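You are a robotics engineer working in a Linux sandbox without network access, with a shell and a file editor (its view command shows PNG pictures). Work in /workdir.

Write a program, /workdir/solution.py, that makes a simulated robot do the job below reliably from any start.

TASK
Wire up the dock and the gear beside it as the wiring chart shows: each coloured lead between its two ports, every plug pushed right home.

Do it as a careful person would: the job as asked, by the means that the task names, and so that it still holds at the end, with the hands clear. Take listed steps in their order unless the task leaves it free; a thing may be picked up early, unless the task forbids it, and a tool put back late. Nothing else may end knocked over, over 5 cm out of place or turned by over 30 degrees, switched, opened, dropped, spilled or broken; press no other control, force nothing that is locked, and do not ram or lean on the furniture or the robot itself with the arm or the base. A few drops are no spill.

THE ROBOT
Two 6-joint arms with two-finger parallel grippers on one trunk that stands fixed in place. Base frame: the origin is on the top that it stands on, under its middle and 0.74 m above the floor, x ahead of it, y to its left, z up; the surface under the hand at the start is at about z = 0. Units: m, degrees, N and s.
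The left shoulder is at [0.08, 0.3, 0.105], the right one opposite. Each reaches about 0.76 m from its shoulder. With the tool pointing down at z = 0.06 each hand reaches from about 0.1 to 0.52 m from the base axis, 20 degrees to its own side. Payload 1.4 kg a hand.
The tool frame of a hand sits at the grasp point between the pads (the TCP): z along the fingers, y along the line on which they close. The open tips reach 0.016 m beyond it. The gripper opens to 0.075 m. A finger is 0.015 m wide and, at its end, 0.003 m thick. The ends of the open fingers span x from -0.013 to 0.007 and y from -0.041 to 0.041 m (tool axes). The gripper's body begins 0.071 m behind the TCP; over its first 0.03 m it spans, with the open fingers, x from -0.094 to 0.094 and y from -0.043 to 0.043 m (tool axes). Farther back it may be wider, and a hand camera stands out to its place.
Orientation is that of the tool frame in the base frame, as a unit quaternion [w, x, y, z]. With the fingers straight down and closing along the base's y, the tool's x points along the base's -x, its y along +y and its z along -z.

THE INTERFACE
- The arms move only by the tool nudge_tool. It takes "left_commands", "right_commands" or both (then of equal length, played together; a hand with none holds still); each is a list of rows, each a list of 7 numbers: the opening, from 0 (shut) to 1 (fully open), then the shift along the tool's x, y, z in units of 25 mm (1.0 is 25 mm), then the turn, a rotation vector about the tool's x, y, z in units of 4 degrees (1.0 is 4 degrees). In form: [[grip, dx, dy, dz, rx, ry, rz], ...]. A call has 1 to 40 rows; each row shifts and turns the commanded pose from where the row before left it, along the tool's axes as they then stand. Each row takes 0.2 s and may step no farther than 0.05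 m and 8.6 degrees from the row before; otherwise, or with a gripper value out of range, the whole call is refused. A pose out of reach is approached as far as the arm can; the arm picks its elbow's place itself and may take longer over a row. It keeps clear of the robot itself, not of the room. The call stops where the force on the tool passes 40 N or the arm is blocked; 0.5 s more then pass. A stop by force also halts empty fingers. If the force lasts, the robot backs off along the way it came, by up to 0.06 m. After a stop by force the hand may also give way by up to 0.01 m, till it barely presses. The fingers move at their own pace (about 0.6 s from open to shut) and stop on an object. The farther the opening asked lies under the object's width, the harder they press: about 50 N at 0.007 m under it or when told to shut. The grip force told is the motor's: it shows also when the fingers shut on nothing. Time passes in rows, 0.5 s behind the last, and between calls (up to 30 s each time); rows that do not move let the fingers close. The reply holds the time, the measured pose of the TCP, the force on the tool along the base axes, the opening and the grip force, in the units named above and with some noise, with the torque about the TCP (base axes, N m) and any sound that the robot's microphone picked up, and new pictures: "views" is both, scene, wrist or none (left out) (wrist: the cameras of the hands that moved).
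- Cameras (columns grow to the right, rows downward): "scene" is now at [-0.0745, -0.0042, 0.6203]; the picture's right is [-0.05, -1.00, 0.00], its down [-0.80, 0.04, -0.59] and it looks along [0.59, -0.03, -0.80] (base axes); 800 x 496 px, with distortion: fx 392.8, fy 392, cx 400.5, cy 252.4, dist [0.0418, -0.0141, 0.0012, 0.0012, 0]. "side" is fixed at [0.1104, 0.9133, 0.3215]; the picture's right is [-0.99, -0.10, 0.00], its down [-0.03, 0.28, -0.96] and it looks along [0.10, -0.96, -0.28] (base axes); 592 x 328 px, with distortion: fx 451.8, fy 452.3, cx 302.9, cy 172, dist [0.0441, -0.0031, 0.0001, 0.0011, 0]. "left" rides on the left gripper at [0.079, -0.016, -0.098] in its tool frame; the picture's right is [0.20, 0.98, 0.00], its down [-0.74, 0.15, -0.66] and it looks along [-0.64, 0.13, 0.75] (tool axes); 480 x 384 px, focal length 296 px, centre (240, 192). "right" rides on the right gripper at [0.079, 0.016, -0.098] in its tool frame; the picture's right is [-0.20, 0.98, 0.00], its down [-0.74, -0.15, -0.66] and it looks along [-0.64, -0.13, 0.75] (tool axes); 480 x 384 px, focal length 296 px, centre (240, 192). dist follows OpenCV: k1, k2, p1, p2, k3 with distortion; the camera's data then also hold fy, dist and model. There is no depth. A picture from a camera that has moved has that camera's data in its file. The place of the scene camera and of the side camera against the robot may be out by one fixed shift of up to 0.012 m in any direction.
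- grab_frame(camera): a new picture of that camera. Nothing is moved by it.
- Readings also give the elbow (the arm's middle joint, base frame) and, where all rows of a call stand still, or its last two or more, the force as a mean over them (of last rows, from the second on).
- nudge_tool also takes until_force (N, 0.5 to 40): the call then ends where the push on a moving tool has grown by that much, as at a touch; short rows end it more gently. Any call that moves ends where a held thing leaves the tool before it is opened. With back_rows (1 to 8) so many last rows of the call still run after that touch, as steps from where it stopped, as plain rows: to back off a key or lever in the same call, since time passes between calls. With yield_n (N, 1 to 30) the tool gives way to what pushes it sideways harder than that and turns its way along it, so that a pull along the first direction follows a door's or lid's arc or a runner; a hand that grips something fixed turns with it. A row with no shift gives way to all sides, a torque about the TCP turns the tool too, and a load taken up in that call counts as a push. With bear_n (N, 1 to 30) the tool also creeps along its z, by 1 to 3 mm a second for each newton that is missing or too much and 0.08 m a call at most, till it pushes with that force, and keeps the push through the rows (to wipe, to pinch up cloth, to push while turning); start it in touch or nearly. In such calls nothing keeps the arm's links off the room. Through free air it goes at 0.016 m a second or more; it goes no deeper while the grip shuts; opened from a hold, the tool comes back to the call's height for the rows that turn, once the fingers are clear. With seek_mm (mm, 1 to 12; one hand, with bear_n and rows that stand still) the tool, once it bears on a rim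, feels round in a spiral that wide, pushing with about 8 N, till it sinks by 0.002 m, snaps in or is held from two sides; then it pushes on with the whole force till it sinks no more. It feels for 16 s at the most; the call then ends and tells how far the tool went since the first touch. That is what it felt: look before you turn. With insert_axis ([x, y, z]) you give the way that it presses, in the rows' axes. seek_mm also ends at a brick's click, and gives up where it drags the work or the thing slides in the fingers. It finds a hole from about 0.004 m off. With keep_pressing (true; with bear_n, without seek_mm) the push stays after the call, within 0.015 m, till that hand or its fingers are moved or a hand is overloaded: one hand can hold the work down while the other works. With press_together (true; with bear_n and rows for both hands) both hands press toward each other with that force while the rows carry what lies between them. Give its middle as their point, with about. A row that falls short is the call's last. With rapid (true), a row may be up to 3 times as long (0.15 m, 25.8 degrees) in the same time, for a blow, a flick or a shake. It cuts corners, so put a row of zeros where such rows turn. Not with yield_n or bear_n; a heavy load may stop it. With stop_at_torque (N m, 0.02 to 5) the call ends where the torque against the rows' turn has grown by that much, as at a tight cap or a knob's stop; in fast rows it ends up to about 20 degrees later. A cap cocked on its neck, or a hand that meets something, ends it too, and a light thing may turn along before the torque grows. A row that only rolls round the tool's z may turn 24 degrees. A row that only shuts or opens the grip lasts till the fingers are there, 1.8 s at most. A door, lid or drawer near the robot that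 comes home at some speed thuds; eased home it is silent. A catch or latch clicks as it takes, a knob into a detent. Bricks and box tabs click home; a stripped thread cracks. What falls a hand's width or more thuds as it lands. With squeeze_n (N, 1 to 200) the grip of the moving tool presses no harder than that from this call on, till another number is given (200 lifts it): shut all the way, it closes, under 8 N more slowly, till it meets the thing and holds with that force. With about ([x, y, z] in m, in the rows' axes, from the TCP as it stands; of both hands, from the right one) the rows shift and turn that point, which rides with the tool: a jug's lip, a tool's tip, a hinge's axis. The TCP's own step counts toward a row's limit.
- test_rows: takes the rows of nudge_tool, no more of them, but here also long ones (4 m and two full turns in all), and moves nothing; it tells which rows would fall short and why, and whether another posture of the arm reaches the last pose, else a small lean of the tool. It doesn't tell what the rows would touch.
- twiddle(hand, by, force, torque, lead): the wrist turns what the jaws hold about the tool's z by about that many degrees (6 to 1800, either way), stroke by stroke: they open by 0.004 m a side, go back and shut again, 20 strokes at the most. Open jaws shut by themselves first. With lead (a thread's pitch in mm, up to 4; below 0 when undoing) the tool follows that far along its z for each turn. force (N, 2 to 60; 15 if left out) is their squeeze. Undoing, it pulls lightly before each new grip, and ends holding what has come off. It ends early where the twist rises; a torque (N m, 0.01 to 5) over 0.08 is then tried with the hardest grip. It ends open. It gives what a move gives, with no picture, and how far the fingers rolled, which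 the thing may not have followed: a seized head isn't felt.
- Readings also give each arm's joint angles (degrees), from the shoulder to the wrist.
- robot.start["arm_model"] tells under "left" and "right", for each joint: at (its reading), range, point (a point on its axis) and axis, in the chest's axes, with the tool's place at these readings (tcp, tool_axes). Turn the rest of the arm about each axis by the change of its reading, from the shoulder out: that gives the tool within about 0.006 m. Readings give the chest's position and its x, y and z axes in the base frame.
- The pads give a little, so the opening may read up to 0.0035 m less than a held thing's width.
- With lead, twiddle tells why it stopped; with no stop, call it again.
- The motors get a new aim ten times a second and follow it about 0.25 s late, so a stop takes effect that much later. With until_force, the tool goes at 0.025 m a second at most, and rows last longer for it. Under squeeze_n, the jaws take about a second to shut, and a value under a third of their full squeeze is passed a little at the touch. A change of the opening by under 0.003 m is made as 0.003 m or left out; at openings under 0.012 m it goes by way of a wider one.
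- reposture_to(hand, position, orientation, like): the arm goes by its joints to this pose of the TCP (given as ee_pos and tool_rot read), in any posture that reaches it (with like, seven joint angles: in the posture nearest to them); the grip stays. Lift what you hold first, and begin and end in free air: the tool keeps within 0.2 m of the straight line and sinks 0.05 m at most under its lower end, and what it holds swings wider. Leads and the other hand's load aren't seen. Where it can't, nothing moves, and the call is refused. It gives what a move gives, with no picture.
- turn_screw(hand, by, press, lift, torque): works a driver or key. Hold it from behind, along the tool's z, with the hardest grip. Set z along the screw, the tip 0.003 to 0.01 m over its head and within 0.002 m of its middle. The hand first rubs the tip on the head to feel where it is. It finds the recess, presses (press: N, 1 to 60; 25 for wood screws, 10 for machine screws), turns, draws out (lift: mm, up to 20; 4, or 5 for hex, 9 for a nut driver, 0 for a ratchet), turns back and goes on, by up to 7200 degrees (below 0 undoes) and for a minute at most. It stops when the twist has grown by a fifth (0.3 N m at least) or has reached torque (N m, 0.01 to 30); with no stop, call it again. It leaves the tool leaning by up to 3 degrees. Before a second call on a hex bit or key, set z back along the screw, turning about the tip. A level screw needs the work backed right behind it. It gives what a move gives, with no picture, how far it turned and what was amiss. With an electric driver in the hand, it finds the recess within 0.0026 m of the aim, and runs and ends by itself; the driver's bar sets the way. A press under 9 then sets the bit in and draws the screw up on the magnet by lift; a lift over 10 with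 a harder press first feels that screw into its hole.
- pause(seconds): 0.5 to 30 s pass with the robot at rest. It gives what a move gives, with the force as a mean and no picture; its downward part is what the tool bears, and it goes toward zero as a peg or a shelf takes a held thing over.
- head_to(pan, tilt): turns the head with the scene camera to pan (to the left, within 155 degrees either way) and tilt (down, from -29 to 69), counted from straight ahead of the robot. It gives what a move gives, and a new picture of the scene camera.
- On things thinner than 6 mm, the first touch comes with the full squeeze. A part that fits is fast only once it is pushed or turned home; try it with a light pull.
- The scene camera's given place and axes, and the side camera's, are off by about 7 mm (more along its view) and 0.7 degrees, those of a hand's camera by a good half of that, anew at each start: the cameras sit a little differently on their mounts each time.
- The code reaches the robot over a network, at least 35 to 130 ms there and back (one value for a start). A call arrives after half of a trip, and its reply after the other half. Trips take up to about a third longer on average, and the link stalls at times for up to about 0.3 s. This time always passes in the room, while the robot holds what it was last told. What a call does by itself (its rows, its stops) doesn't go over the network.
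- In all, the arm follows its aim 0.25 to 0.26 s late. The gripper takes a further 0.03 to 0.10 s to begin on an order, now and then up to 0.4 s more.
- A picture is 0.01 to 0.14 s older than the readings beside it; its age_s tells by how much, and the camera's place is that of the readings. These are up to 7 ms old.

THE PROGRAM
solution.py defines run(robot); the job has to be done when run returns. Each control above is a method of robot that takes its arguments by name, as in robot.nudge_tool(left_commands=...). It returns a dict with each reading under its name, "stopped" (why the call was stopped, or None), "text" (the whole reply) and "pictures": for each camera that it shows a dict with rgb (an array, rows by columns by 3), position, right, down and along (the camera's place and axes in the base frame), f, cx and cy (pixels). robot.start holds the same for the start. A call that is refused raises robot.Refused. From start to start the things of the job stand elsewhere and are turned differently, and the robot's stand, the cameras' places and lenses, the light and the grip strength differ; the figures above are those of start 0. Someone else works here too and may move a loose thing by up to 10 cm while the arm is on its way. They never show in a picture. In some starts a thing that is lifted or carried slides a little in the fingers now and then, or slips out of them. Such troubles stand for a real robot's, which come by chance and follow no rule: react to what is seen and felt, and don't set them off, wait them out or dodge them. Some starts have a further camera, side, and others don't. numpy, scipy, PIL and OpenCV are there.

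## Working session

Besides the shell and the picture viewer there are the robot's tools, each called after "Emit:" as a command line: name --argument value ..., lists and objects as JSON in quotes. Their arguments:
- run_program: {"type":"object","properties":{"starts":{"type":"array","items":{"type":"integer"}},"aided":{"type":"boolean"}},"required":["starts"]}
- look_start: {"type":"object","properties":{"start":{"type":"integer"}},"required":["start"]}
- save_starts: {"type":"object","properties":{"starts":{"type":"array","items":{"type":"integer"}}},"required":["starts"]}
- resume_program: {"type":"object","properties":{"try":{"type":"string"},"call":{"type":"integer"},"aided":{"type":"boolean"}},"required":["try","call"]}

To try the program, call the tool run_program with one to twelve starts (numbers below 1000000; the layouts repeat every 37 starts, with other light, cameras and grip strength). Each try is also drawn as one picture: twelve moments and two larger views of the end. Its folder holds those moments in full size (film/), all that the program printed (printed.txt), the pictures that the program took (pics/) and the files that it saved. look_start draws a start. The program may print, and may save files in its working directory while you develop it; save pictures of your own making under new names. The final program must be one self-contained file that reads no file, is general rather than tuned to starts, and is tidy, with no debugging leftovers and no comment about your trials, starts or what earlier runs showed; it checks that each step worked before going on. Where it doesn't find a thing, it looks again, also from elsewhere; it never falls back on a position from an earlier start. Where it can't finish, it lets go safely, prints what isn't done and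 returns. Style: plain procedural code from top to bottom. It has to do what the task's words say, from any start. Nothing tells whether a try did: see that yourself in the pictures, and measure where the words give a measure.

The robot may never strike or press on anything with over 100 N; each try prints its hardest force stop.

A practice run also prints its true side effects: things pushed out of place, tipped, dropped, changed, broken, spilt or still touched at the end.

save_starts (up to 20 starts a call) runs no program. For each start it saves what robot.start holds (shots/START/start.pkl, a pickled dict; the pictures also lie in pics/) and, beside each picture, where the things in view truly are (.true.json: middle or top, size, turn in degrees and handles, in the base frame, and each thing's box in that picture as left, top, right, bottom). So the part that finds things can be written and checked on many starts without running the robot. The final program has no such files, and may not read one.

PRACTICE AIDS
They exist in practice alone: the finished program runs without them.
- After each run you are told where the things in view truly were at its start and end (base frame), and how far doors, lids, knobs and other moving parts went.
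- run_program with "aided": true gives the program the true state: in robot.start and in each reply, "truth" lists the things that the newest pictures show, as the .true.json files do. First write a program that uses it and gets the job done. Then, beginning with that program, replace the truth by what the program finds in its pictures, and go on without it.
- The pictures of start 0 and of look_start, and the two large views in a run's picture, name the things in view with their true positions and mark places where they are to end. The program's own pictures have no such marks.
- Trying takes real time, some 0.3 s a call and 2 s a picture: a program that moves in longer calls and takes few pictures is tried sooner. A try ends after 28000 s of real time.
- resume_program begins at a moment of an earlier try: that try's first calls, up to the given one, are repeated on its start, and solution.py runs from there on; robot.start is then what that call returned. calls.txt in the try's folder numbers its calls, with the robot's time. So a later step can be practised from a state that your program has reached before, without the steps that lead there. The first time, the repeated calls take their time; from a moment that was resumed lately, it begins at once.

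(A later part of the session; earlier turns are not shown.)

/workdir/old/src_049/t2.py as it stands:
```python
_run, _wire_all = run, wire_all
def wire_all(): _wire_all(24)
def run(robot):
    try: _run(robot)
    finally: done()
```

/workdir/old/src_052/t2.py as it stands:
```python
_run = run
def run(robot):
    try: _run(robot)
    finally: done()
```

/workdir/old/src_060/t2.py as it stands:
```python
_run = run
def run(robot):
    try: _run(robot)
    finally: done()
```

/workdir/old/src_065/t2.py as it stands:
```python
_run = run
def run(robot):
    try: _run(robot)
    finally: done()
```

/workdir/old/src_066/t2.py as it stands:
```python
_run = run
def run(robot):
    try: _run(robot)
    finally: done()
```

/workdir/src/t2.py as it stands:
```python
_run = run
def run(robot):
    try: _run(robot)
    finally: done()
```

```bash
cd /workdir; grep -H . runs/067_*/printed.txt; ls runs/067_start230 runs/067_start230/film; ls runs/067_start230/pics | wc -l; grep -n -i "snap\|click\|pop\|thud" runs/067_start230/calls.txt | cut -c1-200 | head -40; head -c 1500 runs/067_start230/calls.txt
```

```text
runs/067_start230:
calls.txt
film
film.png
pics
printed.txt
solution.py

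runs/067_start230/film:
00_0s.png
01_41s.png
02_100s.png
03_153s.png
04_240s.png
05_387s.png
06_555s.png
07_672s.png
08_778s.png
09_876s.png
10_999s.png
11_1152s.png
266
1 2.3 s reposture_to
2 3.1 s reposture_to
3 5.4 s nudge_tool
4 6.2 s reposture_to
5 8.4 s nudge_tool
6 9.3 s reposture_to
7 10.7 s head_to
8 12.0 s head_to
9 16.4 s nudge_tool
10 18.2 s nudge_tool
11 20.2 s nudge_tool
12 22.2 s nudge_tool
13 24.2 s nudge_tool
14 26.3 s nudge_tool
15 28.4 s nudge_tool
16 29.9 s nudge_tool
17 31.3 s nudge_tool
18 32.7 s nudge_tool
19 34.1 s nudge_tool
20 35.5 s nudge_tool
21 37.0 s nudge_tool
22 38.0 s nudge_tool
23 39.2 s nudge_tool
24 40.6 s nudge_tool
25 42.1 s nudge_tool
26 43.5 s nudge_tool
27 44.9 s nudge_tool
28 46.3 s nudge_tool
29 47.8 s nudge_tool
30 49.2 s nudge_tool
31 50.6 s nudge_tool
32 52.0 s nudge_tool
33 53.1 s nudge_tool
34 55.7 s nudge_tool
35 56.6 s reposture_to
36 59.4 s nudge_tool
37 61.3 s nudge_tool
38 63.5 s nudge_tool
39 65.5 s nudge_tool
40 67.4 s nudge_tool
41 70.6 s nudge_tool
42 73.5 s nudge_tool
43 75.6 s nudge_tool
44 77.0 s nudge_tool
45 78.5 s nudge_tool
46 79.9 s nudge_tool
47 81.3 s nudge_tool
48 82.7 s nudge_tool
49 84.1 s nudge_tool
50 85.2 s nudge_tool
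51 87.4 s nudge_tool
52 88.8 s nudge_tool
53 90.2 s nudge_tool
54 91.7 s nudge_tool
55 93.1 s nudge_tool
56 94.5 s nudge_tool
57 95.9 s nudge_tool
58 97.4 s nudge_tool
59 98.8 s nudge_tool
60 99.8 s nudge_tool
61 102.9 s nudge_tool
62 103.7 s reposture_to
63 104.8 s head_to
64 109.8 s nudge_tool
65 114.9 s nudge_tool
66 116.3 s nudge_tool
67 117.3 s nudge_tool
68 118.4 s nudge_tool
69 120.2 s nudge_tool
70 121.0 s nudge_tool
71 124.6 s nudge_tool
72 125.4 s
```

View /workdir/runs/067_start230/film.png

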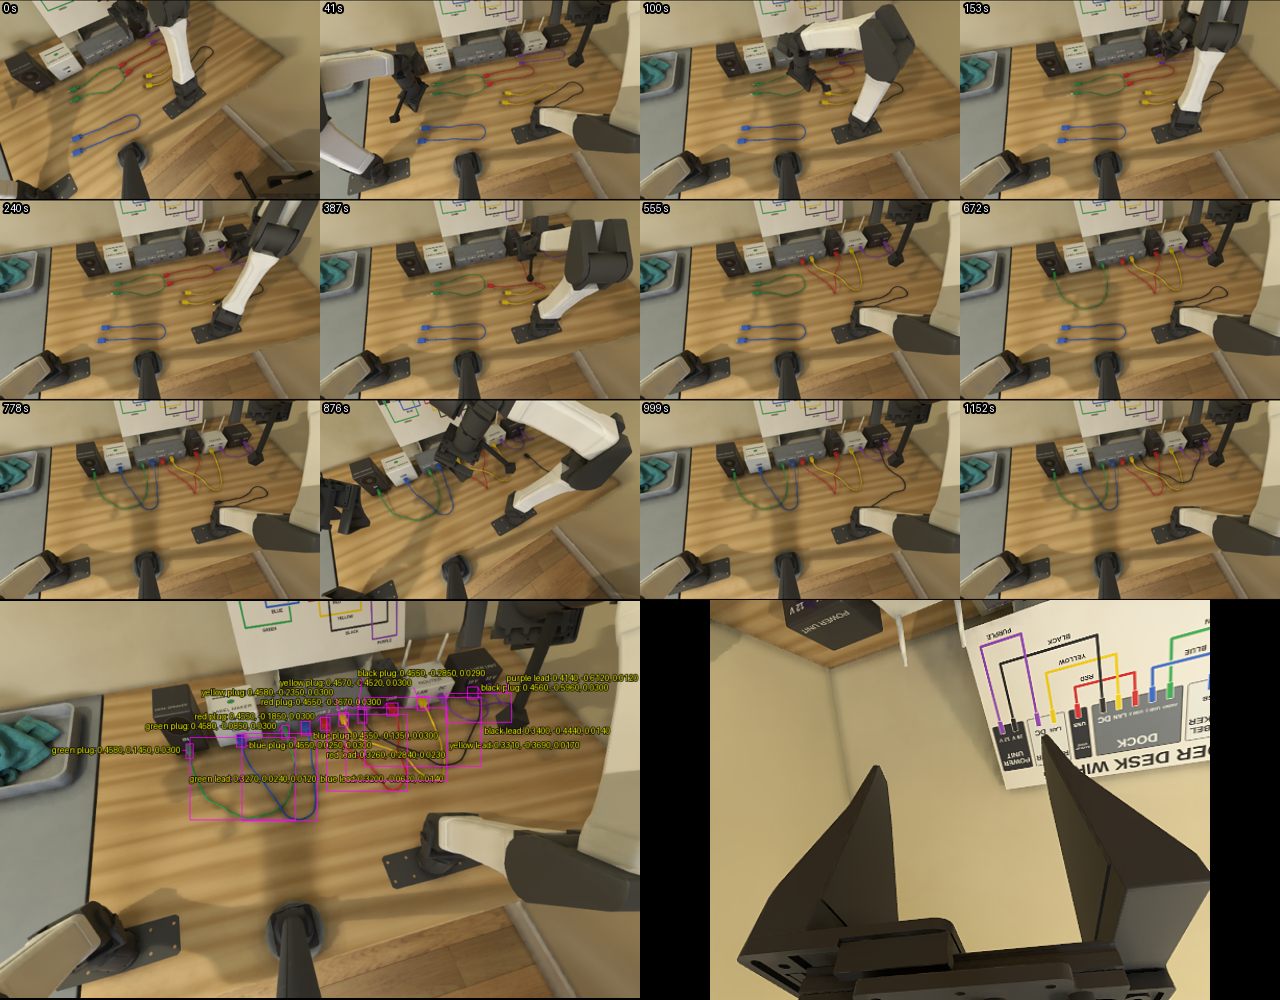

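```bash
cd /workdir; ls runs/067_start230/pics | grep png | tail -24; for s in 222 224 ; do ls runs/067_start$s/pics | grep png | tail -9 | tr '\n' ' '; echo; done; cat src/n_insert.py
```

```text
766_right.png
805_right.png
807_right.png
837_right.png
847_right.png
860_right.png
863_right.png
866_right.png
871_right.png
887_right.png
890_scene.png
891_left.png
892_left.png
895_right.png
896_right.png
897_right.png
898_right.png
899_right.png
900_right.png
901_right.png
902_right.png
903_right.png
904_right.png
905_right.png
620_left.png 621_left.png 622_left.png 623_left.png 626_right.png 627_right.png 628_right.png 629_right.png 630_right.png 
968_left.png 969_left.png 972_scene.png 973_scene.png 974_right.png 988_right.png 989_right.png 994_scene.png 997_left.png 


# ---------------------------------------------------------------- plugging in
# S['load'] holds a held plug's pose in the tool's frame.
# S['skew'] takes the hand's pose as its joints read to its pose as its camera last saw it against the fronts.

PLAY = np.array([.004, .008, .008, .026, .024, .02])  # a joint follows its order evenly once it has run this far one way
FLEX = .0012  # how much deeper the plug's end reads under a light push
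SUNK = .0036  # it reads deeper than this under a firm push only if it is in the socket
PECKS = ((0, .3), (0, -.7), (0, 1.3), (0, -1.7), (0, 2.3), (1.1, .3), (-1.1, .3), (0, -2.7), (0, 3.3), (0, -3.7), (0, 4.5), (0, -4.9),
         (1.1, -.9), (-1.1, -.9), (1.1, 1.5), (-1.1, 1.5))  # mm to the left and up


def correct_by_sight(hand):
    """Renews the skew from the hand's newest picture; true if the fronts were found in it."""
    fix = find_fronts(S['pic'][hand], S['skew'] @ camera(hand), 2)
    if fix:
        S['skew'] = fix['C'] @ inv(camera(hand))
    return fix is not None


def rear_rise(hand, colour):
    """How much higher than thought the held plug's rear edge shows in the hand's newest picture; None if it doesn't show."""
    pic, size = S['pic'][hand], plug_size(colour)
    ys, zs = np.linspace(-1, 1, 15) * (size[1] / 2 - .0016), np.arange(.007, -.007, -.0001)
    points = [(ROUNDING - size[0], y, z - size[2] / 2) for y in ys for z in zs]
    pixels = project(pic, S['mount'][hand], apply(S['load'][hand], points))
    shown = cv2.remap(colour_maps(pic)[colour], np.float32(pixels)[None], None, cv2.INTER_LINEAR).reshape(len(ys), -1)
    hidden = sample(finger_mask(hand, True), pixels).reshape(len(ys), -1)
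    edges = []
    for line, behind in zip(shown, hidden):
        drops = [n for n in np.flatnonzero((line[:-1] > .5) & (line[1:] <= .5)) if 15 <= n < len(zs) - 15]
        edges += [zs[n] for n in drops if line[n - 15:n].mean() > .7 and line[n:n + 15].mean() < .3 and not behind[n - 5:n + 5].any()][:1]
    edges = np.array(edges)
    support = (abs(edges[:, None] - edges) < .0003).sum(1)
    return None if support.max(initial=0) < 2 else float(np.median(edges[abs(edges - edges[support.argmax()]) < .0003]))


def tip_place(hand, port):
    """Where the end of the held plug is, counted from the middle of the port's mouth."""
    return apply(inv(port_pose(port)) @ S['skew'] @ tool(hand) @ S['load'][hand], [PLUGS[PORTS[port][2]][3], 0, 0])


def tip_joints(hand, port, x, y, z):
    """The joint readings that put the end of the held plug at this place."""
    P = inv(S['skew']) @ port_pose(port, x - PLUGS[PORTS[port][2]][3], y, z)
    q = joints_for(hand, P @ inv(S['load'][hand]), S['q'][hand], -3)
    return S['q'][hand] if q is None else q


def press(hand, port, push, q=None, **options):
    """Orders the soft joints so far beyond q that the plug's end pushes into the port with this force; gives its depth."""
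    q = S['q'][hand] if q is None else q
    T, axes, points = forward(S['arm'][hand], q)
    lever = jacobian(axes, points, apply(T @ S['load'][hand], [PLUGS[PORTS[port][2]][3], 0, 0]))[0]
    follow(hand, [q + lever * push / STIFFNESS], **options)
    return tip_place(hand, port)[0]


def line_up(hand, port, x, y, z, look=False):
    """Brings the plug's end near this place, with every joint running the way that it will run into the port."""
    near, far = tip_joints(hand, port, x, y, z), tip_joints(hand, port, x - .005, y, z)
    follow(hand, [far + np.sign(far - near) * PLAY, near], hold=1, look=look)
    if look:
        correct_by_sight(hand)


def advance(hand, port, depths, y, z):
    """Goes on through these depths, allowing for the present lag of the joints."""
    lag = S['aim'][hand] - S['q'][hand]
    follow(hand, [tip_joints(hand, port, x, y, z) + lag for x in depths], hold=1)


def slide_load(hand, by):
    """Takes the held plug to stand out farther by so much, along the line on which the camera sees its rear edge."""
    ray = apply(S['load'][hand], [-.026, 0, -.006]) - S['mount'][hand][:3, 3]
    S['load'][hand] = shifted(S['load'][hand], *ray * by / (ray @ S['load'][hand][:3, 0]))


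def feel_front(hand, port):
    """Presses the plug's end on the front above the socket, and so learns how far the plug stands out of the fingers; true if it met the front."""
    for _ in range(2):
        line_up(hand, port, -.007, 0, .006, look=True)
        depth, push = press(hand, port, 5), 5
        for _ in range(6):
            gain = press(hand, port, push) - depth
            depth += gain
            if push == 8 and gain < .0012:
                draw_back(hand, port, depth - .005)
                slide_load(hand, FLEX - depth)
                return True
            if gain > .004 and tip_place(hand, port)[2] > .02:
                break
            push = 5 if gain > .004 else 8
        slide_load(hand, -depth)
    return False


def peck(hand, port, y, z, look=False):
    """Sets the plug's end straight against this place of the front and presses lightly; true if it may be in the socket."""
    line_up(hand, port, -.004, y, z, look)
    advance(hand, port, [-.003, -.0015], y, z)
    advance(hand, port, [-.0005, .001, .0025], y, z)
    return press(hand, port, 8) > FLEX + .0004


def draw_back(hand, port, x):
    """Eases off the push, and draws the plug's end straight back to this depth."""
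    at = tip_place(hand, port)
    follow(hand, [tip_joints(hand, port, depth, at[1], at[2]) for depth in (at[0] - .002, x)], step=.008)


def astray(hand, port):
    """True if the hand has gone where it couldn't with the plug's end in the socket."""
    x, y, z = tip_place(hand, port)
    return x > PLUGS[PORTS[port][2]][3] + .01 or np.hypot(y, z) > .011


def push_home(hand, port):
    """Pushes the plug in harder and harder till it snaps, gives it a last firm push, and eases off; true if it snapped."""
    across, snaps = tip_place(hand, port)[1:], S['snaps']
    for push in (10, 13, 16, 19, 21, 22):
        depth = press(hand, port, push, tip_joints(hand, port, tip_place(hand, port)[0], *across))
        if S['snaps'] > snaps:
            break
        if push == 13 and depth < SUNK or astray(hand, port):
            return False
    for push, back in ((23, 0), (15, 0), (4, .002), (1, 0)):
        press(hand, port, push, tip_joints(hand, port, tip_place(hand, port)[0] - back, *across))
    if S['snaps'] > snaps:
        S['snapped'].add(port)
    return S['snaps'] > snaps


def push_anew(hand, port, depth):
    """Takes a fresh, square grip on a plug whose end stands this deep in the port, and pushes it home; true if it snapped."""
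    follow(hand, [], PLUGS[PORTS[port][2]][1] + .01, hold=3)
    line_up(hand, port, depth - .003, 0, 0)
    advance(hand, port, [depth - .002, depth - .001], 0, 0)
    advance(hand, port, [depth], 0, 0)
    follow(hand, [], 0, hold=4)
    return fits(opening(hand), PLUGS[PORTS[port][2]][1]) and push_home(hand, port)


def insert(hand, port):
    """Pecks round the socket's place till the plug's end sinks in, and pushes the plug home; true if it snapped."""
    stops = S['stops']
    if not feel_front(hand, port):
        return False
    for n, (y, z) in enumerate(PECKS):
        if S['stops'] > stops:
            return False
        if peck(hand, port, y / 1000, z / 1000, look=not n) and push_home(hand, port):
            return True
        if tip_place(hand, port)[0] > .004:
            break
        draw_back(hand, port, -.004)
    for _ in range(2):
        depth = tip_place(hand, port)[0]
        if depth > .004 and not astray(hand, port) and push_anew(hand, port, min(depth, PLUGS[PORTS[port][2]][3] - .001)):
            return True
    return False


def plug_in(hand, colour, port):
    """Takes the plug that the hand holds to the port and pushes it home; true if it went in."""
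    size = plug_size(colour)
    before = port_pose(port, -.07, 0, .022) @ inv(S['load'][hand])
    views = [frame(before[:3, 3] + [back, 0, 0], tool_rot(0, tilt)) for tilt in (22, 30, 38) for back in (0, -.02)]
    if not any(travel(hand, reachable(hand, T, size[1], .008), look=True) for T in views) or not fits(opening(hand), size[1]):
        return False
    sight_row(hand)
    anchor(hand)
    rise = rear_rise(hand, colour)
    rise = .0005 if rise is None else rise
    S['load'][hand] = S['load'][hand] @ frame([0, 0, rise])
    slide_load(hand, .0015 + 4 * max(0, rise - .001))
    if not can_insert(hand, port, S['load'][hand], size[1], .001):
        return False
    S['skew'] = np.eye(4)
    slide(hand, port_pose(port, -size[3] - .02, 0, .01) @ inv(S['load'][hand]))
    if insert(hand, port):
        return True
    draw_back(hand, port, -.025)
    return False


def leave_plug(hand, port):
    """Opens the fingers round a plug that is in, and draws them away."""
    S['load'].pop(hand, None)
    follow(hand, [], PLUGS[PORTS[port][2]][1] + .008, hold=3)
    slide(hand, tool(hand) @ frame([0, 0, -.04]), step=.015)
    S['home'].add(port)
    S['laid'] = None


# ---------------------------------------------------------------- checking the ports
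# S['seat'] holds how far each plug seemed to stand out when it was first seen home, since the light shifts its edges a little.

OUTS = np.arange(-.005, .022, .0001)


def colour_of(port):
    return next(colour for colour in COLOURS if port in S['wiring'][colour])


def hand_for(port):
    return min(HANDS, key=lambda hand: abs(S['arm'][hand]['points'][0, 1] - PORTS[port][3]))


def edge_colours(pic, C, port, x, facing):
    """The colours at one of the rounded top edges of a plug, if that stood out of the port by each of OUTS."""
    _, width, height, _ = PLUGS[PORTS[port][2]]
    edge = np.array([x, 0, height / 2 - ROUNDING]) + about(1, facing)[:, 2] * ROUNDING
    points = edge + [(-out, y, 0) for out in OUTS for y in np.linspace(-1, 1, 9) * (width / 2 - .003)]
    pixels = np.float32(project(pic, C, apply(port_pose(port), points))).reshape(len(OUTS), -1, 2)
    return cv2.GaussianBlur(cv2.remap(np.float32(pic['rgb']), pixels, None, cv2.INTER_CUBIC).mean(1), (1, 0), 0, sigmaY=4)


def out_by_front_edge(pic, C, port):
    """How far the plug stands out, from the step in colour at which its plain top begins."""
    line = edge_colours(pic, C, port, -ROUNDING, 40)
    steps = np.linalg.norm(line[10:160] - line[:150], axis=1)
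    uneven = [np.linalg.norm(line[n + 20:n + 110] - line[n + 60:n + 110].mean(0), axis=1).max() for n in range(len(steps))]
    first = max(np.argmax(steps - .5 * np.array(uneven)) - 5, 0)
    return OUTS[first + np.argmax(steps[first:first + 11]) + 5]


def out_by_rear_edge(pic, C, port):
    """How far the plug stands out, from the gleam on its rear edge."""
    line = edge_colours(pic, C, port, ROUNDING - PLUGS[PORTS[port][2]][0], -45).sum(1)
    rise, fall = line[20:170] - line[:150], line[20:170] - line[40:190]
    return OUTS[np.argmax(np.minimum(rise, fall) + .5 * fall) + 20]


def standing_out(hand, port):
    """How far the plug in this port stands out from its seat in the hand's newest picture: infinite if the port is empty, None if unclear."""
    pic, C, colour = S['pic'][hand], S['skew'] @ camera(hand), colour_of(port)
    gray = cv2.cvtColor(pic['rgb'], cv2.COLOR_RGB2GRAY).astype(np.float32)
    empty = any(MARKS[int(found[0])][2] == port and found[3] == PORT_Z for found in match_marks(pic, gray, C, .002, 1, .75))
    rear = apply(port_pose(port), [(x, y, 0) for x in np.arange(-.036, -.024, .001) for y in (-.002, 0, .002)])
    if empty or sample(colour_maps(pic)[colour], project(pic, C, rear)).mean() < .5:
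        return np.inf if empty or port not in S['snapped'] else None
    front = project(pic, C, [(0, PORTS[port][3] + y, z) for y in (-.03, .03) for z in (0 if colour == 'black' else .022, .08)])
    mirrored = outline_mask(gray.shape, [front]) > 0
    fit = fit_plug(pic, C, colour, port_pose(port, -.002), (.005, .001, .0003, 0, .01, .04), mirrored | finger_mask(hand))
    return np.median([out_by_front_edge(pic, C, port), out_by_rear_edge(pic, C, port), .0005 - fit['P'][0, 3] if fit else .002])


def look_at_port(port, again=False):
    """How far the plug in this port stands out, as a hand's camera sees it from above; None if it gets no good view."""
    hand = hand_for(port)
    park(HANDS[hand == 'left'])
    stances = ((-.055, .075, 0), (-.06, .09, 0), (-.07, .105, 0), (-.07, .08, 10), (-.08, .09, 20), (-.09, .07, 25), (-.11, .08, 35))
    for (x, z, tilt), yaw in product(stances, (20, -20) if again else (0,)):
        T = frame([0, PORTS[port][3], z], about(2, yaw)) @ frame([x, 0, 0], tool_rot(0, tilt))
        if travel(hand, reachable(hand, T, OPEN, .008), OPEN, look=True):
            fix = sight_row(hand)
            if fix:
                S['skew'] = fix['C'] @ inv(camera(hand))
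                return standing_out(hand, port)
    return None


def press_again(port, out, view, redo):
    """Grips the plug just seen to stand out so far and pushes it home; with redo, it is laid on the desk unless it snaps."""
    hand, size = hand_for(port), PLUGS[PORTS[port][2]]
    width, out = size[1] + .01, np.clip(out, .001, size[3] - .003)
    was_home = port in S['home']
    S['home'].discard(port)
    for load in usual_loads(port):
        T = port_pose(port, -out - .003) @ inv(load)
        if can_insert(hand, port, load, width, .002) and travel(hand, joints_for(hand, T @ frame([0, 0, -.035])), width):
            anchor(hand)
            slide(hand, T, step=.012)
            S['load'][hand] = load
            if push_anew(hand, port, size[3] - out) or not redo:
                leave_plug(hand, port)
            else:
                draw_back(hand, port, -.025)
                put_away(hand, port, view)
            return
    if was_home:
        S['home'].add(port)


def check_port(port, view):
    """Takes note if the plug has come out, and presses it while it stands out; true if it was handled."""
    for presses in range(4):
        out, most = look_at_port(port), S['seat'].get(port, .0003) + .0006
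        if out is None or most < out < np.inf or out == np.inf and port in S['home']:
            outs = [seen for seen in (out, look_at_port(port, True)) if seen is not None]
            out = None if not outs else np.mean(outs) if max(outs) < min(outs) + .002 else min(outs)
        if out == np.inf:
            S['home'].discard(port)
            S['seat'].pop(port, None)
        elif out is not None and port in S['home'] and (out <= most or presses and out < .002):
            S['seat'].setdefault(port, max(out, -.0006))
        elif out is not None and presses < 3:
            S['seat'].pop(port, None)
            press_again(port, out, view, presses == 2 and port not in S['redone'])
            S['redone'] |= {port} - S['home']
            continue
        return presses > 0


def check_ports(ports, view):
    """Checks these ports, and again if a plug had to be handled, since that may disturb others."""
    for _ in range(3):
        S['popped'] = False
        if not sum(check_port(port, view) for port in ports) and not S['popped']:
            break
```

```bash
cd /workdir; mkdir -p v; cat > dev/ends.py <<'E'
import sys,glob,json,cv2,numpy as np,os
# usage: ends.py RUN N  -> last N hand pictures of the run
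d=sys.argv[1]; n=int(sys.argv[2])
fs=sorted([f for f in glob.glob(d+'/pics/*.png') if 'left' in f or 'right' in f],key=lambda f:int(os.path.basename(f).split('_')[0]))[-n:]
ims=[]
for f in fs:
    im=cv2.imread(f)[:260]
    cv2.putText(im,os.path.basename(f),(5,255),0,.5,(255,255,255),1); ims.append(im)
while len(ims)%3: ims.append(ims[0]*0)
cv2.imwrite('v/a.png',np.vstack([np.hstack(ims[i:i+3]) for i in range(0,len(ims),3)]))
E
rm -f v/a.png; python3 dev/ends.py runs/067_start230 12
```

```text
(no output)
```

View /workdir/v/a.png

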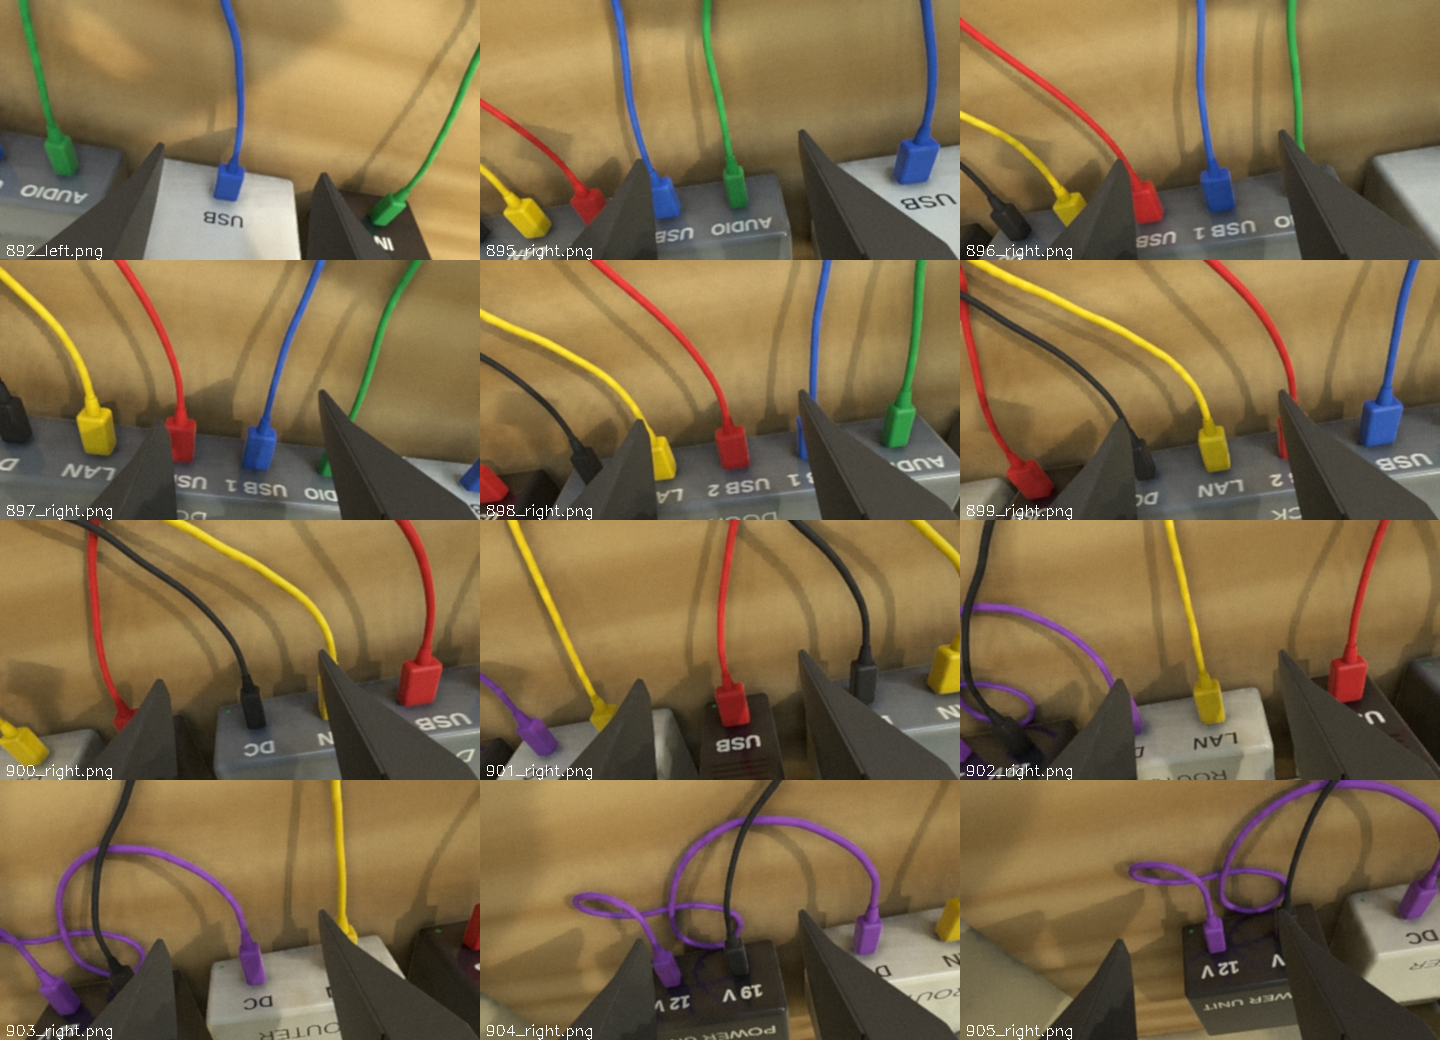

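```bash
cd /workdir; rm -f v/a.png; ls runs/067_start224/pics | grep png | sort -n | tail -16 | tr '\n' ' '; python3 - <<'E'
import re
s=open('/workdir/dev/ends.py').read()
print(s[:0])
E
python3 dev/ends.py runs/067_start224 6; ./mk t2.py
```

```text
1086_left.png 1101_left.png 1104_scene.png 1105_left.png 1106_left.png 1107_left.png 1108_left.png 1109_left.png 1110_left.png 1111_left.png 1114_right.png 1115_right.png 1116_right.png 1117_right.png 1118_right.png 1119_right.png 
```

View /workdir/v/a.png

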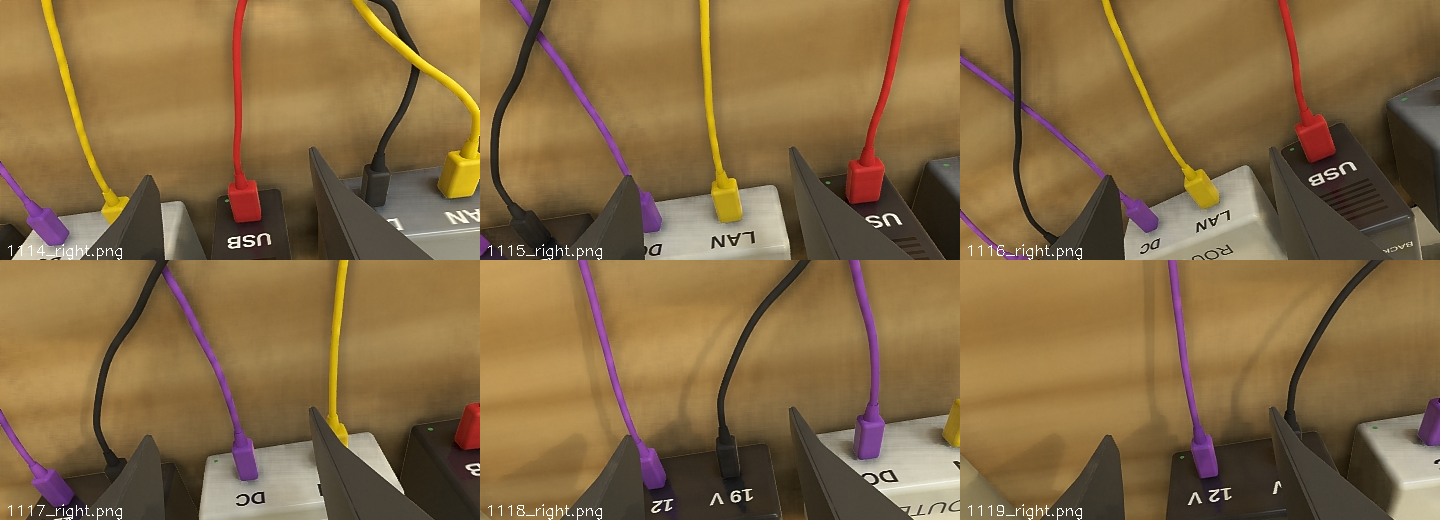

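Emit:
run_program --starts '[230,224]'

```text
start 230: the program ran to its end; ended at 1195 s after 982 calls; force stops 1, the hardest at 40 N; side effects: none; picture: runs/068_start230/film.png
truly, at the start (base frame, m): green lead middle [0.354, -0.075, 0.003]; green plug middle [0.343, 0.068, 0.006], turned -6.0 degrees; green plug middle [0.394, 0.055, 0.006], turned -6.0 degrees; blue lead middle [0.134, 0.004, 0.003]; blue plug middle [0.139, 0.15, 0.006], turned -12.0 degrees; blue plug middle [0.189, 0.131, 0.006], turned -12.0 degrees; red lead middle [0.36, -0.324, 0.003]; red plug middle [0.329, -0.184, 0.006], turned 9.0 degrees; red plug middle [0.382, -0.184, 0.006], turned 9.0 degrees; yellow lead middle [0.222, -0.371, 0.003]; yellow plug middle [0.212, -0.219, 0.007], turned -27.0 degrees; yellow plug middle [0.255, -0.249, 0.007], turned -27.0 degrees; black lead middle [0.184, -0.497, 0.003]; black plug middle [0.174, -0.358, 0.007], turned 15.0 degrees; purple lead middle [0.428, -0.533, 0.003]; purple plug middle [0.412, -0.386, 0.007], turned -4.0 degrees
truly, at the end (base frame, m): green lead middle [0.327, 0.024, 0.012]; green plug middle [0.458, 0.145, 0.03], turned -90.0 degrees; green plug middle [0.458, -0.085, 0.03], turned -90.0 degrees; blue lead middle [0.32, -0.062, 0.014]; blue plug middle [0.456, 0.025, 0.03], turned -90.0 degrees; blue plug middle [0.456, -0.135, 0.03], turned -90.0 degrees; red lead middle [0.322, -0.273, 0.012]; red plug middle [0.455, -0.185, 0.03], turned -90.0 degrees; red plug middle [0.455, -0.367, 0.03], turned -90.0 degrees; yellow lead middle [0.417, -0.405, 0.019]; yellow plug middle [0.457, -0.452, 0.03], turned -90.0 degrees; yellow plug middle [0.457, -0.235, 0.03], turned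 -90.0 degrees; black lead middle [0.339, -0.442, 0.014]; black plug middle [0.456, -0.285, 0.03], turned -90.0 degrees; black plug middle [0.456, -0.596, 0.03], turned -90.0 degrees; purple lead middle [0.342, -0.608, 0.012]

start 224: the program ran to its end; ended at 938 s after 948 calls; force stops 0; side effects: none; picture: runs/068_start224/film.png
truly, at the start (base frame, m): green lead middle [0.409, 0.386, 0.003]; green plug middle [0.335, 0.515, 0.006], turned 20.0 degrees; green plug middle [0.386, 0.525, 0.006], turned 20.0 degrees; blue lead middle [0.201, 0.297, 0.003]; blue plug middle [0.183, 0.443, 0.006], turned -3.0 degrees; blue plug middle [0.234, 0.432, 0.006], turned -3.0 degrees; red lead middle [0.411, 0.022, 0.003]; red plug middle [0.346, 0.149, 0.006], turned 25.0 degrees; red plug middle [0.397, 0.164, 0.006], turned 25.0 degrees; yellow lead middle [0.195, -0.085, 0.003]; yellow plug middle [0.211, 0.063, 0.007], turned -16.0 degrees; yellow plug middle [0.258, 0.041, 0.007], turned -16.0 degrees; black lead middle [0.192, -0.262, 0.003]; black plug middle [0.229, -0.12, 0.007], turned -25.0 degrees; black plug middle [0.273, -0.148, 0.007], turned -25.0 degrees; purple lead middle [0.325, -0.311, 0.003]
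truly, at the end (base frame, m): green lead middle [0.399, 0.315, 0.014]; green plug middle [0.458, 0.445, 0.03], turned -89.0 degrees; green plug middle [0.458, 0.215, 0.03], turned -90.0 degrees; blue lead middle [0.324, 0.227, 0.011]; blue plug middle [0.455, 0.325, 0.03], turned -89.0 degrees; blue plug middle [0.455, 0.165, 0.03], turned -90.0 degrees; red lead middle [0.322, 0.022, 0.013]; red plug middle [0.455, 0.115, 0.03], turned -90.0 degrees; red plug middle [0.455, -0.067, 0.03], turned -90.0 degrees; yellow lead middle [0.326, -0.055, 0.012]; yellow plug middle [0.457, 0.065, 0.03], turned -90.0 degrees; yellow plug middle [0.458, -0.152, 0.03], turned -90.0 degrees; black lead middle [0.34, -0.144, 0.012]; black plug middle [0.456, 0.014, 0.03], turned -88.0 degrees; black plug middle [0.456, -0.296, 0.03], turned -90.0 degrees; purple lead middle [0.319, -0.275, 0.012]
```

```bash
cd /workdir; ls runs/067_start230/pics | grep png | sort -n | tr '\n' ' '; echo; cat runs/067_start230/pics/150_right.json 2>/dev/null | head -c 600; cat dev/callno.py; cat src/m_take.py | sed -n 1,241p
```

```text
000_left.png 000_right.png 000_scene.png 000_side.png 008_scene.png 009_scene.png 010_left.png 011_left.png 013_left.png 014_left.png 015_left.png 017_left.png 044_right.png 046_right.png 047_right.png 048_right.png 050_right.png 051_right.png 053_right.png 079_scene.png 080_right.png 095_scene.png 101_scene.png 102_right.png 103_right.png 110_right.png 114_right.png 119_right.png 134_right.png 137_scene.png 138_right.png 149_right.png 160_right.png 161_right.png 171_right.png 173_right.png 184_right.png 185_right.png 196_right.png 203_right.png 206_right.png 213_right.png 227_right.png 231_scene.png 232_right.png 238_right.png 242_right.png 247_right.png 263_right.png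 266_scene.png 267_right.png 273_right.png 276_right.png 282_right.png 296_right.png 299_scene.png 303_right.png 311_right.png 314_right.png 320_right.png 334_right.png 337_scene.png 355_right.png 365_right.png 368_right.png 373_right.png 388_right.png 391_scene.png 392_right.png 398_right.png 401_right.png 407_right.png 432_right.png 435_scene.png 436_left.png 449_left.png 452_left.png 458_left.png 473_left.png 476_scene.png 489_right.png 495_right.png 498_right.png 503_right.png 519_right.png 522_scene.png 535_right.png 541_right.png 544_right.png 549_right.png 566_left.png 569_scene.png 574_scene.png 594_right.png 626_right.png 629_right.png 635_right.png 670_scene.png 673_right.png 679_right.png 682_right.png 685_right.png 690_right.png 729_right.png 730_right.png 752_right.png 755_scene.png 760_scene.png 765_scene.png 766_right.png 805_right.png 807_right.png 837_right.png 847_right.png 860_right.png 863_right.png 866_right.png 871_right.png 887_right.png 890_scene.png 891_left.png 892_left.png 895_right.png 896_right.png 897_right.png 898_right.png 899_right.png 900_right.png 901_right.png 902_right.png 903_right.png 904_right.png 905_right.png 
import sys; sys.path.insert(0,'/workdir/dev')
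from rl import *
import re
for a in sys.argv[1:]:
    run,i=a.split(':'); log=loadrun(run)[0]; t=log[int(i)]['time']
    d=glob.glob('/workdir/runs/%03d_start%s'%(int(run.split('_')[0]),run.split('_')[1]))[0]
    L=open(d+'/calls.txt').read().split('\n')
    print(a,t,[l[:90] for l in L if re.search(r'\b%.1f\b'%t,l)][:3])


# ---------------------------------------------------------------- taking and moving loose plugs

def hand_view(hand, centre, reach):
    pic, C = S['pic'][hand], camera(hand)
    hidden = finger_mask(hand) | solid_mask(pic, C, [HANDS[hand == 'left']])
    return make_view(pic, C, hidden, centre[:2] - reach, centre[:2] + reach, .001)


def in_sight(eye, place):
    """True if no device stands between the eye and this place."""
    ray = np.linspace(eye, place, 30)[:22, None]
    return not ((ray > BOXES[:, :3] - .006) & (ray < BOXES[:, 3:] + .006)).all(2).any()


def look_at(hand, place, yaw, variant=0, lift=0.):
    """Takes a picture of this place of the desk from close above, if possible along the heading yaw."""
    bearing = heading(place - S['arm'][hand]['points'][0])
    yaw, lift = bearing + np.clip(wrap(yaw - bearing), -95, 95), max(lift, .016 if S['home'] and place[0] > -.15 else 0)
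    turns = np.roll([yaw, (yaw + bearing) / 2, bearing, 0, bearing + 50, bearing - 50], -variant).tolist()
    stances = ((10, .02, .05), (0, .01, .05), (15, .05, .07), (25, .075, .075), (-15, -.01, .065), (40, .11, .085))
    for aside in (0, .04, .08):
        for (tilt, ahead, z), turn in product(stances, turns + [bearing + 90, bearing - 90] * (aside > 0)):
            aim = apply(frame([place[0], place[1], z + lift], about(2, bearing)), [aside, 0, 0])
            T = frame(aim, about(2, turn)) @ frame([-ahead, 0, 0], tool_rot(0, tilt))
            C = T @ S['mount'][hand]
            u, v = project(S['pic'][hand], C, place)[0]
            shown = in_sight(C[:3, 3], place) and (not aside or 50 < u < 430 and 40 < v < 200)
            if shown and travel(hand, reachable(hand, T, OPEN, .013), OPEN, look=True):
                return hand_view(hand, place, .12 + lift)
    return None


def look_closely(hand, plug):
    """The plug as the hand's camera shows it from close by, or None if it isn't there."""
    least = .4 if plug.get('sure', 0) > .7 else .5
    for variant in (0, 1, 2):
        place = middle(plug['P'])
        view = look_at(hand, place, heading(plug['P'][:, 0]), variant)
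        found = find_plugs(view, plug['colour']) if view else []
        if found:
            plug = {**plug, **max(found, key=lambda seen: min(seen['sure'], .7) - 6 * np.linalg.norm(middle(seen['P']) - place))}
            if np.linalg.norm(middle(plug['P']) - place) < .035 and plug['sure'] > least:
                return plug
        elif variant:
            break
    S['absent'].append((plug['colour'], place))
    return None


def let_go(hand, width, rise=.03):
    """Opens the fingers to this width and lifts them off."""
    S['load'].pop(hand, None)
    follow(hand, [], width, hold=3)
    slide(hand, over(tool(hand), rise))


def shut_at(hand, T):
    """Comes the last bit down to T, eases off if the fingertips lean on the desk, and shuts them; gives the width of what they hold."""
    creep(hand, T, hold=1)
    if force(hand)[2] > 15:
        follow(hand, [(S['aim'][hand] + S['q'][hand]) / 2])
    follow(hand, [], 0, hold=5)
    return opening(hand)


def take(hand, T, width):
    """Comes down to T with the fingers open to this width and shuts them; gives the width of what they hold."""
    if not travel(hand, joints_for(hand, over(T)), width, hold=1):
        return None
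    return shut_at(hand, T if slide(hand, over(T, .006), hold=2, step=.012) else tool(hand))


def fits(width, size):
    return width is not None and -.0023 < width - size < .0006


def fast_ends(colour):
    """Where the lead's cord leaves a plug that is in."""
    return [np.array([-.04, PORTS[port][3]]) for port in S['home'].intersection(S['wiring'][colour])]


def bare_places(colour, view, near, beside_own=False, reach=.28):
    """Bare spots of the desk within the reach of the lead's cord, from the nearest on."""
    spots = bare_spots(view, .022, colour if beside_own else None)
    spots = spots[(spots[:, 0] < -.08) & (spots[:, 0] > -.33) & (spots[:, 1] < .5)]
    spots = spots[cdist(spots, [S['arm'][hand]['points'][0, :2] for hand in HANDS]).min(1) > .18]
    for end in fast_ends(colour):
        spots = spots[np.linalg.norm(spots - end, axis=1) < reach]
    while len(spots):
        spot = spots[np.argmin(np.linalg.norm(spots - near[:2], axis=1))]
        spots = spots[np.linalg.norm(spots - spot, axis=1) > .03]
        yield spot


def put_away(hand, port, view):
    """Lays down the plug meant for this port if the hand still holds it, in the open if it can get there, and notes where to look for it."""
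    colour = colour_of(port)
    ends = np.r_[FINGER[0], apply(S['load'][hand], [[.012, 0, -.003], [0, 0, -.007], [-.028, 0, -.007]])]
    R = tool_rot(heading(tool(hand)[:, 1]) - 90, 38)
    if opening(hand) > .001:
        for spot in islice(bare_places(colour, view, np.array([-.17, tool(hand)[1, 3]])), 30):
            T = frame([*spot, .002 - (ends @ R[2]).min()], R)
            if can_grip(hand, T, .025) and travel(hand, joints_for(hand, over(T))):
                slide(hand, T, until_force=15)
                break
        else:
            slide(hand, shifted(tool(hand), dz=.012 - apply(tool(hand), ends)[:, 2].min()), until_force=15)
    P = tool(hand) @ S['load'][hand]
    S['laid'] = dict(colour=colour, ports=[port], P=lying(middle(P), heading(P[:, 0]), plug_size(colour)))
    let_go(hand, .028)


def carry(hand, P, T, width, goal):
    """Grips the plug at T and sets it on the desk at goal, still held; true if that worked."""
    held, there = take(hand, T, width), goal @ inv(P) @ T
    if held is not None and held > .008:
        S['load'][hand] = inv(T) @ P
        if slide(hand, over(T, .025)) and travel(hand, joints_for(hand, over(there, .025))):
            return slide(hand, there, hold=1, until_force=25) and opening(hand) > .008
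        slide(hand, shifted(tool(hand), dz=T[2, 3] + .002 - tool(hand)[2, 3]))
    return False


def regrip_plan(hand, plug, view, crossed, crowded):
    """A grip from above, a better pose for the plug on the desk, and the direct plan from there; None if there are none."""
    colour, P, size = plug['colour'], plug['P'], plug_size(plug['colour'])
    grips = [(T, width) for T, width in islice(lifting_grips(hand, P, size, .005 if crowded else .0012), 8) if T[:3, 1] @ P[:3, 1] > 0]
    if grips and any(serves(hand, port) for port in plug['ports']):
        spots = list(islice(bare_places(colour, view, apply(P, [.06, 0, 0]) if crossed else middle(P), True), 25))
        for spot in [middle(P)] * int(P[0, 3] < -.06 and not crossed and not crowded) + spots:
            for angle in sorted(range(-90, 91, 18), key=lambda angle: abs(wrap(angle - heading(P[:, 0])))):
                goal = lying(spot, angle, size)
                for plan in direct_plans(plug, goal, [hand]):
                    for T, width in grips:
                        if can_grip(hand, goal @ inv(P) @ T, width):
                            return T, width, goal, plan
    return None


def take_in_two_grips(hand, plug, T, width, goal, plan):
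    """Moves the plug to goal, and changes the grip there with the fingers loosely round it, since its cord would swing it back."""
    if not carry(hand, plug['P'], T, width, goal):
        return None
    follow(hand, [], opening(hand) + .004, hold=2)
    slide(hand, shifted(plan['T'], dz=.002), hold=2)
    return shut_at(hand, plan['T'])


def better_poses(plug, view, tries):
    """Poses nearer to the plug's port, each with the pose halfway there and the pose that it must be possible to take it from.
    They turn it the way that uncurls its cord: right ahead, or only a little if the cord swings it back; any way round as a last resort.
    A plug that its twisted cord holds on edge goes to either side of its mate in turn, where the cord takes another shape."""
    colour, place, size = plug['colour'], middle(plug['P'])[:2], plug_size(plug['colour'])
    port = min(plug['ports'], key=lambda port: abs(PORTS[port][3] - place[1]))
    side = 45 if port == S['wiring'][colour][0] else -45
    start = wrap(heading(plug['P'][:, 0]) - side) + side
    ahead, little = sorted(range(-90, 91, 30), key=abs), start - np.sign(start) * np.array([40, 20, 0])
    near = np.array([-.17, PORTS[port][3]])
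    for end in fast_ends(colour) if abs(roll_of(plug['P'])) > 50 else ():
        near = end + [-.08, (.06, -.06, .16, -.16)[tries % 4]]
    for angles, uncurl in [(ahead, True), (little, True)][::(-1) ** tries] + [(ahead, False)]:
        for spot, angle in product(islice(bare_places(colour, view, near, reach=.38), tries // 2, 80), angles):
            goal = lying(spot, angle, size)
            if all(np.linalg.norm(apply(goal, [-.094, 0, 0])[:2] - end) < .31 for end in fast_ends(colour)):
                halfway = lying((place + spot) / 2, (start + angle) / 2, size) if uncurl else goal
                yield goal, halfway, goal if angles is ahead else lying(spot, start, size)


def pass_on(hand, plug, view, tries):
    """Lays the plug where a hand that serves its port can take it; gives its new pose, or None. One that stands on edge is tipped over."""
    size, roll = plug_size(plug['colour']), abs(roll_of(plug['P']))
    P = lying(middle(plug['P']), heading(plug['P'][:, 0]), size)
    tip_over = frame([0, 0, .008], about(0, 45 * (-1) ** (tries + tries // 4))) if roll > 50 else np.eye(4)
    grips = list(islice(lifting_grips(hand, P, size), 6))
    for goal, halfway, settled in better_poses(plug, view, tries) if grips else ():
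        for T, width in grips:
            if joints_for(hand, over(halfway @ inv(P) @ T)) is not None and can_grip(hand, goal @ tip_over @ inv(P) @ T, width):
                if min(steps_needed(other, plug, settled) for other in HANDS) > (settled is not goal):
                    break
                done = carry(hand, P, T, width, goal @ tip_over)
                let_go(hand, width)
                return goal if done else None
    return None


def pinches(hand, plug, behind):
    """Grips on a free stretch of the cord, if possible this far behind the body's front, with that piece's pose and distance from the plug's middle."""
    cord, marks, colour = plug['cord'], plug['marks'], plug['colour']
    zone = np.array([(x, y, 0) for x in np.arange(-.021, -.006, .002) for y in np.arange(-.01, .0101, .002)])
    others, options = [other for other in COLOURS if other != colour], []
    for n in range(1, len(cord) - 1):
        piece = lying(cord[n], heading(cord[n - 1] - cord[n + 1]), CORD)
        alike = covered(plug['view'], apply(piece, zone), [colour]) * (abs(zone[:, 1]) > .005)
        beside, above = (covered(plug['view'], apply(piece, zone + [0, 0, z]), others) for z in (0, .014))
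        if marks[n - 1:n + 1].min() > .2 and np.maximum(beside, alike).mean() < .08:
            awkward = 300 * max(0, cord[n, 0] + .03) - 12 * min(marks[n], .5) + 30 * (.046 + .008 * n < behind) + 10 * (above.mean() > .08)
            options.append((n + awkward, n, piece))
    for _, n, piece in sorted(options):
        for T, width in islice(lifting_grips(hand, piece, CORD, -.001), 3):
            yield T, width, piece, .032 + .008 * n


def pinch_cord(hand, T, width):
    """Shuts the fingertips on the cord at T, pressed to the desk the more the hand leans; true if they hold it."""
    for deeper in .005 * abs(T[2, 1]) + np.array([0, .003]):
        held = take(hand, shifted(T, dz=-deeper), width)
        if held is None or held > .0012:
            return held is not None
        let_go(hand, width)
    return False


def drag_ways(hand, plug, view, crossed_at):
    """Pinches with a shift that draws the plug to a bare spot and leaves the cord slack, and whether that shift crosses another lead.
    Those that don't cross one and that pull along the cord come first."""
    colour, place, ways = plug['colour'], middle(plug['P'])[:2], []
    spots = islice(bare_places(colour, view, apply(plug['P'], [-.08 - crossed_at, 0, 0]), True), 40)
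    spots = [spot for spot in spots if np.linalg.norm(spot - place) > .045]
    for (n, (T, width, piece, trail)), (m, spot) in product(enumerate(islice(pinches(hand, plug, crossed_at + .014), 18)), enumerate(spots)):
        pinch, slack = middle(piece)[:2], plug.get('length', CORD_LENGTH) - trail
        shift = spot + (spot - place) * trail / np.linalg.norm(spot - place) - pinch
        if all(np.linalg.norm(pinch + shift - end) <= max(slack, np.linalg.norm(pinch - end)) for end in fast_ends(colour)):
            path = np.c_[pinch + np.linspace(0, 1, 120)[:, None] * shift, np.full(120, .004)]
            snags = bool(covered(view, path, [other for other in COLOURS if other != colour]).max() > .5)
            bend = abs(wrap(heading(shift) - heading(-piece[:, 0])))
            ways.append((2 * n + m + 60 * snags + max(0, bend - 70) / 2, T, width, shift, snags, lying(spot, heading(place - spot), plug_size(colour))))
    return [way[1:] for way in sorted(ways, key=lambda way: way[0])]


def drag_cord(hand, plug, view, crossed_at=0, must=True):
    """Pinches the cord behind the plug and draws the plug out into the open; gives where the plug should then lie, or None.
    It passes over other leads only if it must."""
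    for T, width, shift, snags, goal in drag_ways(hand, plug, view, crossed_at):
        there, lift = shifted(T, *shift), .025 if snags else .01
        if (must or not snags) and can_grip(hand, there, width) and reachable(hand, over(shifted(T, *shift / 2), lift), width, .001) is not None:
            done = pinch_cord(hand, T, width) and slide(hand, over(T, lift)) and slide(hand, over(there, lift), step=.015)
            let_go(hand, .02)
            return goal if done else plug['P']
    return None
```

```bash
cd /workdir; rm -f v/a.png; python3 - <<'E'
import cv2,numpy as np
ims=[]
for n in (232,238,242,247,263,267,273,276,282,296,303,311):
    im=cv2.imread(f'runs/067_start230/pics/{n:03d}_right.png')[:260]
    cv2.putText(im,str(n),(5,255),0,.5,(255,255,255),1); ims.append(im)
cv2.imwrite('v/a.png',np.vstack([np.hstack(ims[i:i+3]) for i in range(0,len(ims),3)]))
E
cat runs/067_start230/pics/282_right.json | head -c 700; echo; sed -n 225,285p runs/067_start230/calls.txt | tr '\n' ';'
```

```text
{"position": [0.3008, -0.1664, 0.0555], "right": [0.1552, 0.971, 0.1819], "down": [0.022, -0.1875, 0.982], "along": [0.9877, -0.1484, -0.0505], "f": 296.1, "cx": 240.0, "cy": 192.0, "age_s": 0.023}
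225 406.4 s nudge_tool;226 407.8 s nudge_tool;227 410.0 s nudge_tool;228 412.8 s nudge_tool;229 413.6 s reposture_to;230 414.8 s head_to;231 419.8 s nudge_tool;232 422.3 s nudge_tool;233 423.9 s nudge_tool;234 425.0 s nudge_tool;235 426.8 s nudge_tool;236 427.8 s nudge_tool;237 430.9 s nudge_tool;238 431.8 s reposture_to;239 433.2 s nudge_tool;240 434.6 s nudge_tool;241 435.7 s nudge_tool;242 436.6 s nudge_tool;243 437.4 s nudge_tool;244 439.2 s nudge_tool;245 440.6 s nudge_tool;246 441.9 s nudge_tool;247 443.3 s nudge_tool;248 444.1 s nudge_tool;249 445.0 s nudge_tool;250 445.8 s nudge_tool;251 446.6 s nudge_tool;252 447.4 s nudge_tool;253 448.2 s nudge_tool;254 449.1 s nudge_tool;255 450.1 s nudge_tool;256 450.9 s nudge_tool;257 452.1 s nudge_tool;258 453.5 s nudge_tool;259 455.8 s nudge_tool;260 459.0 s nudge_tool;261 459.8 s reposture_to;262 460.9 s head_to;263 462.5 s test_rows;264 462.6 s test_rows;265 462.7 s test_rows;266 466.0 s nudge_tool;267 466.6 s test_rows;268 466.7 s test_rows;269 468.9 s nudge_tool;270 470.6 s nudge_tool;271 471.6 s nudge_tool;272 473.4 s nudge_tool;273 474.4 s nudge_tool;274 477.2 s nudge_tool;275 478.1 s reposture_to;276 479.6 s nudge_tool;277 481.1 s nudge_tool;278 481.9 s nudge_tool;279 482.7 s nudge_tool;280 483.6 s nudge_tool;281 485.2 s nudge_tool;282 486.6 s nudge_tool;283 487.9 s nudge_tool;284 489.3 s nudge_tool;285 490.2 s nudge_tool;
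```

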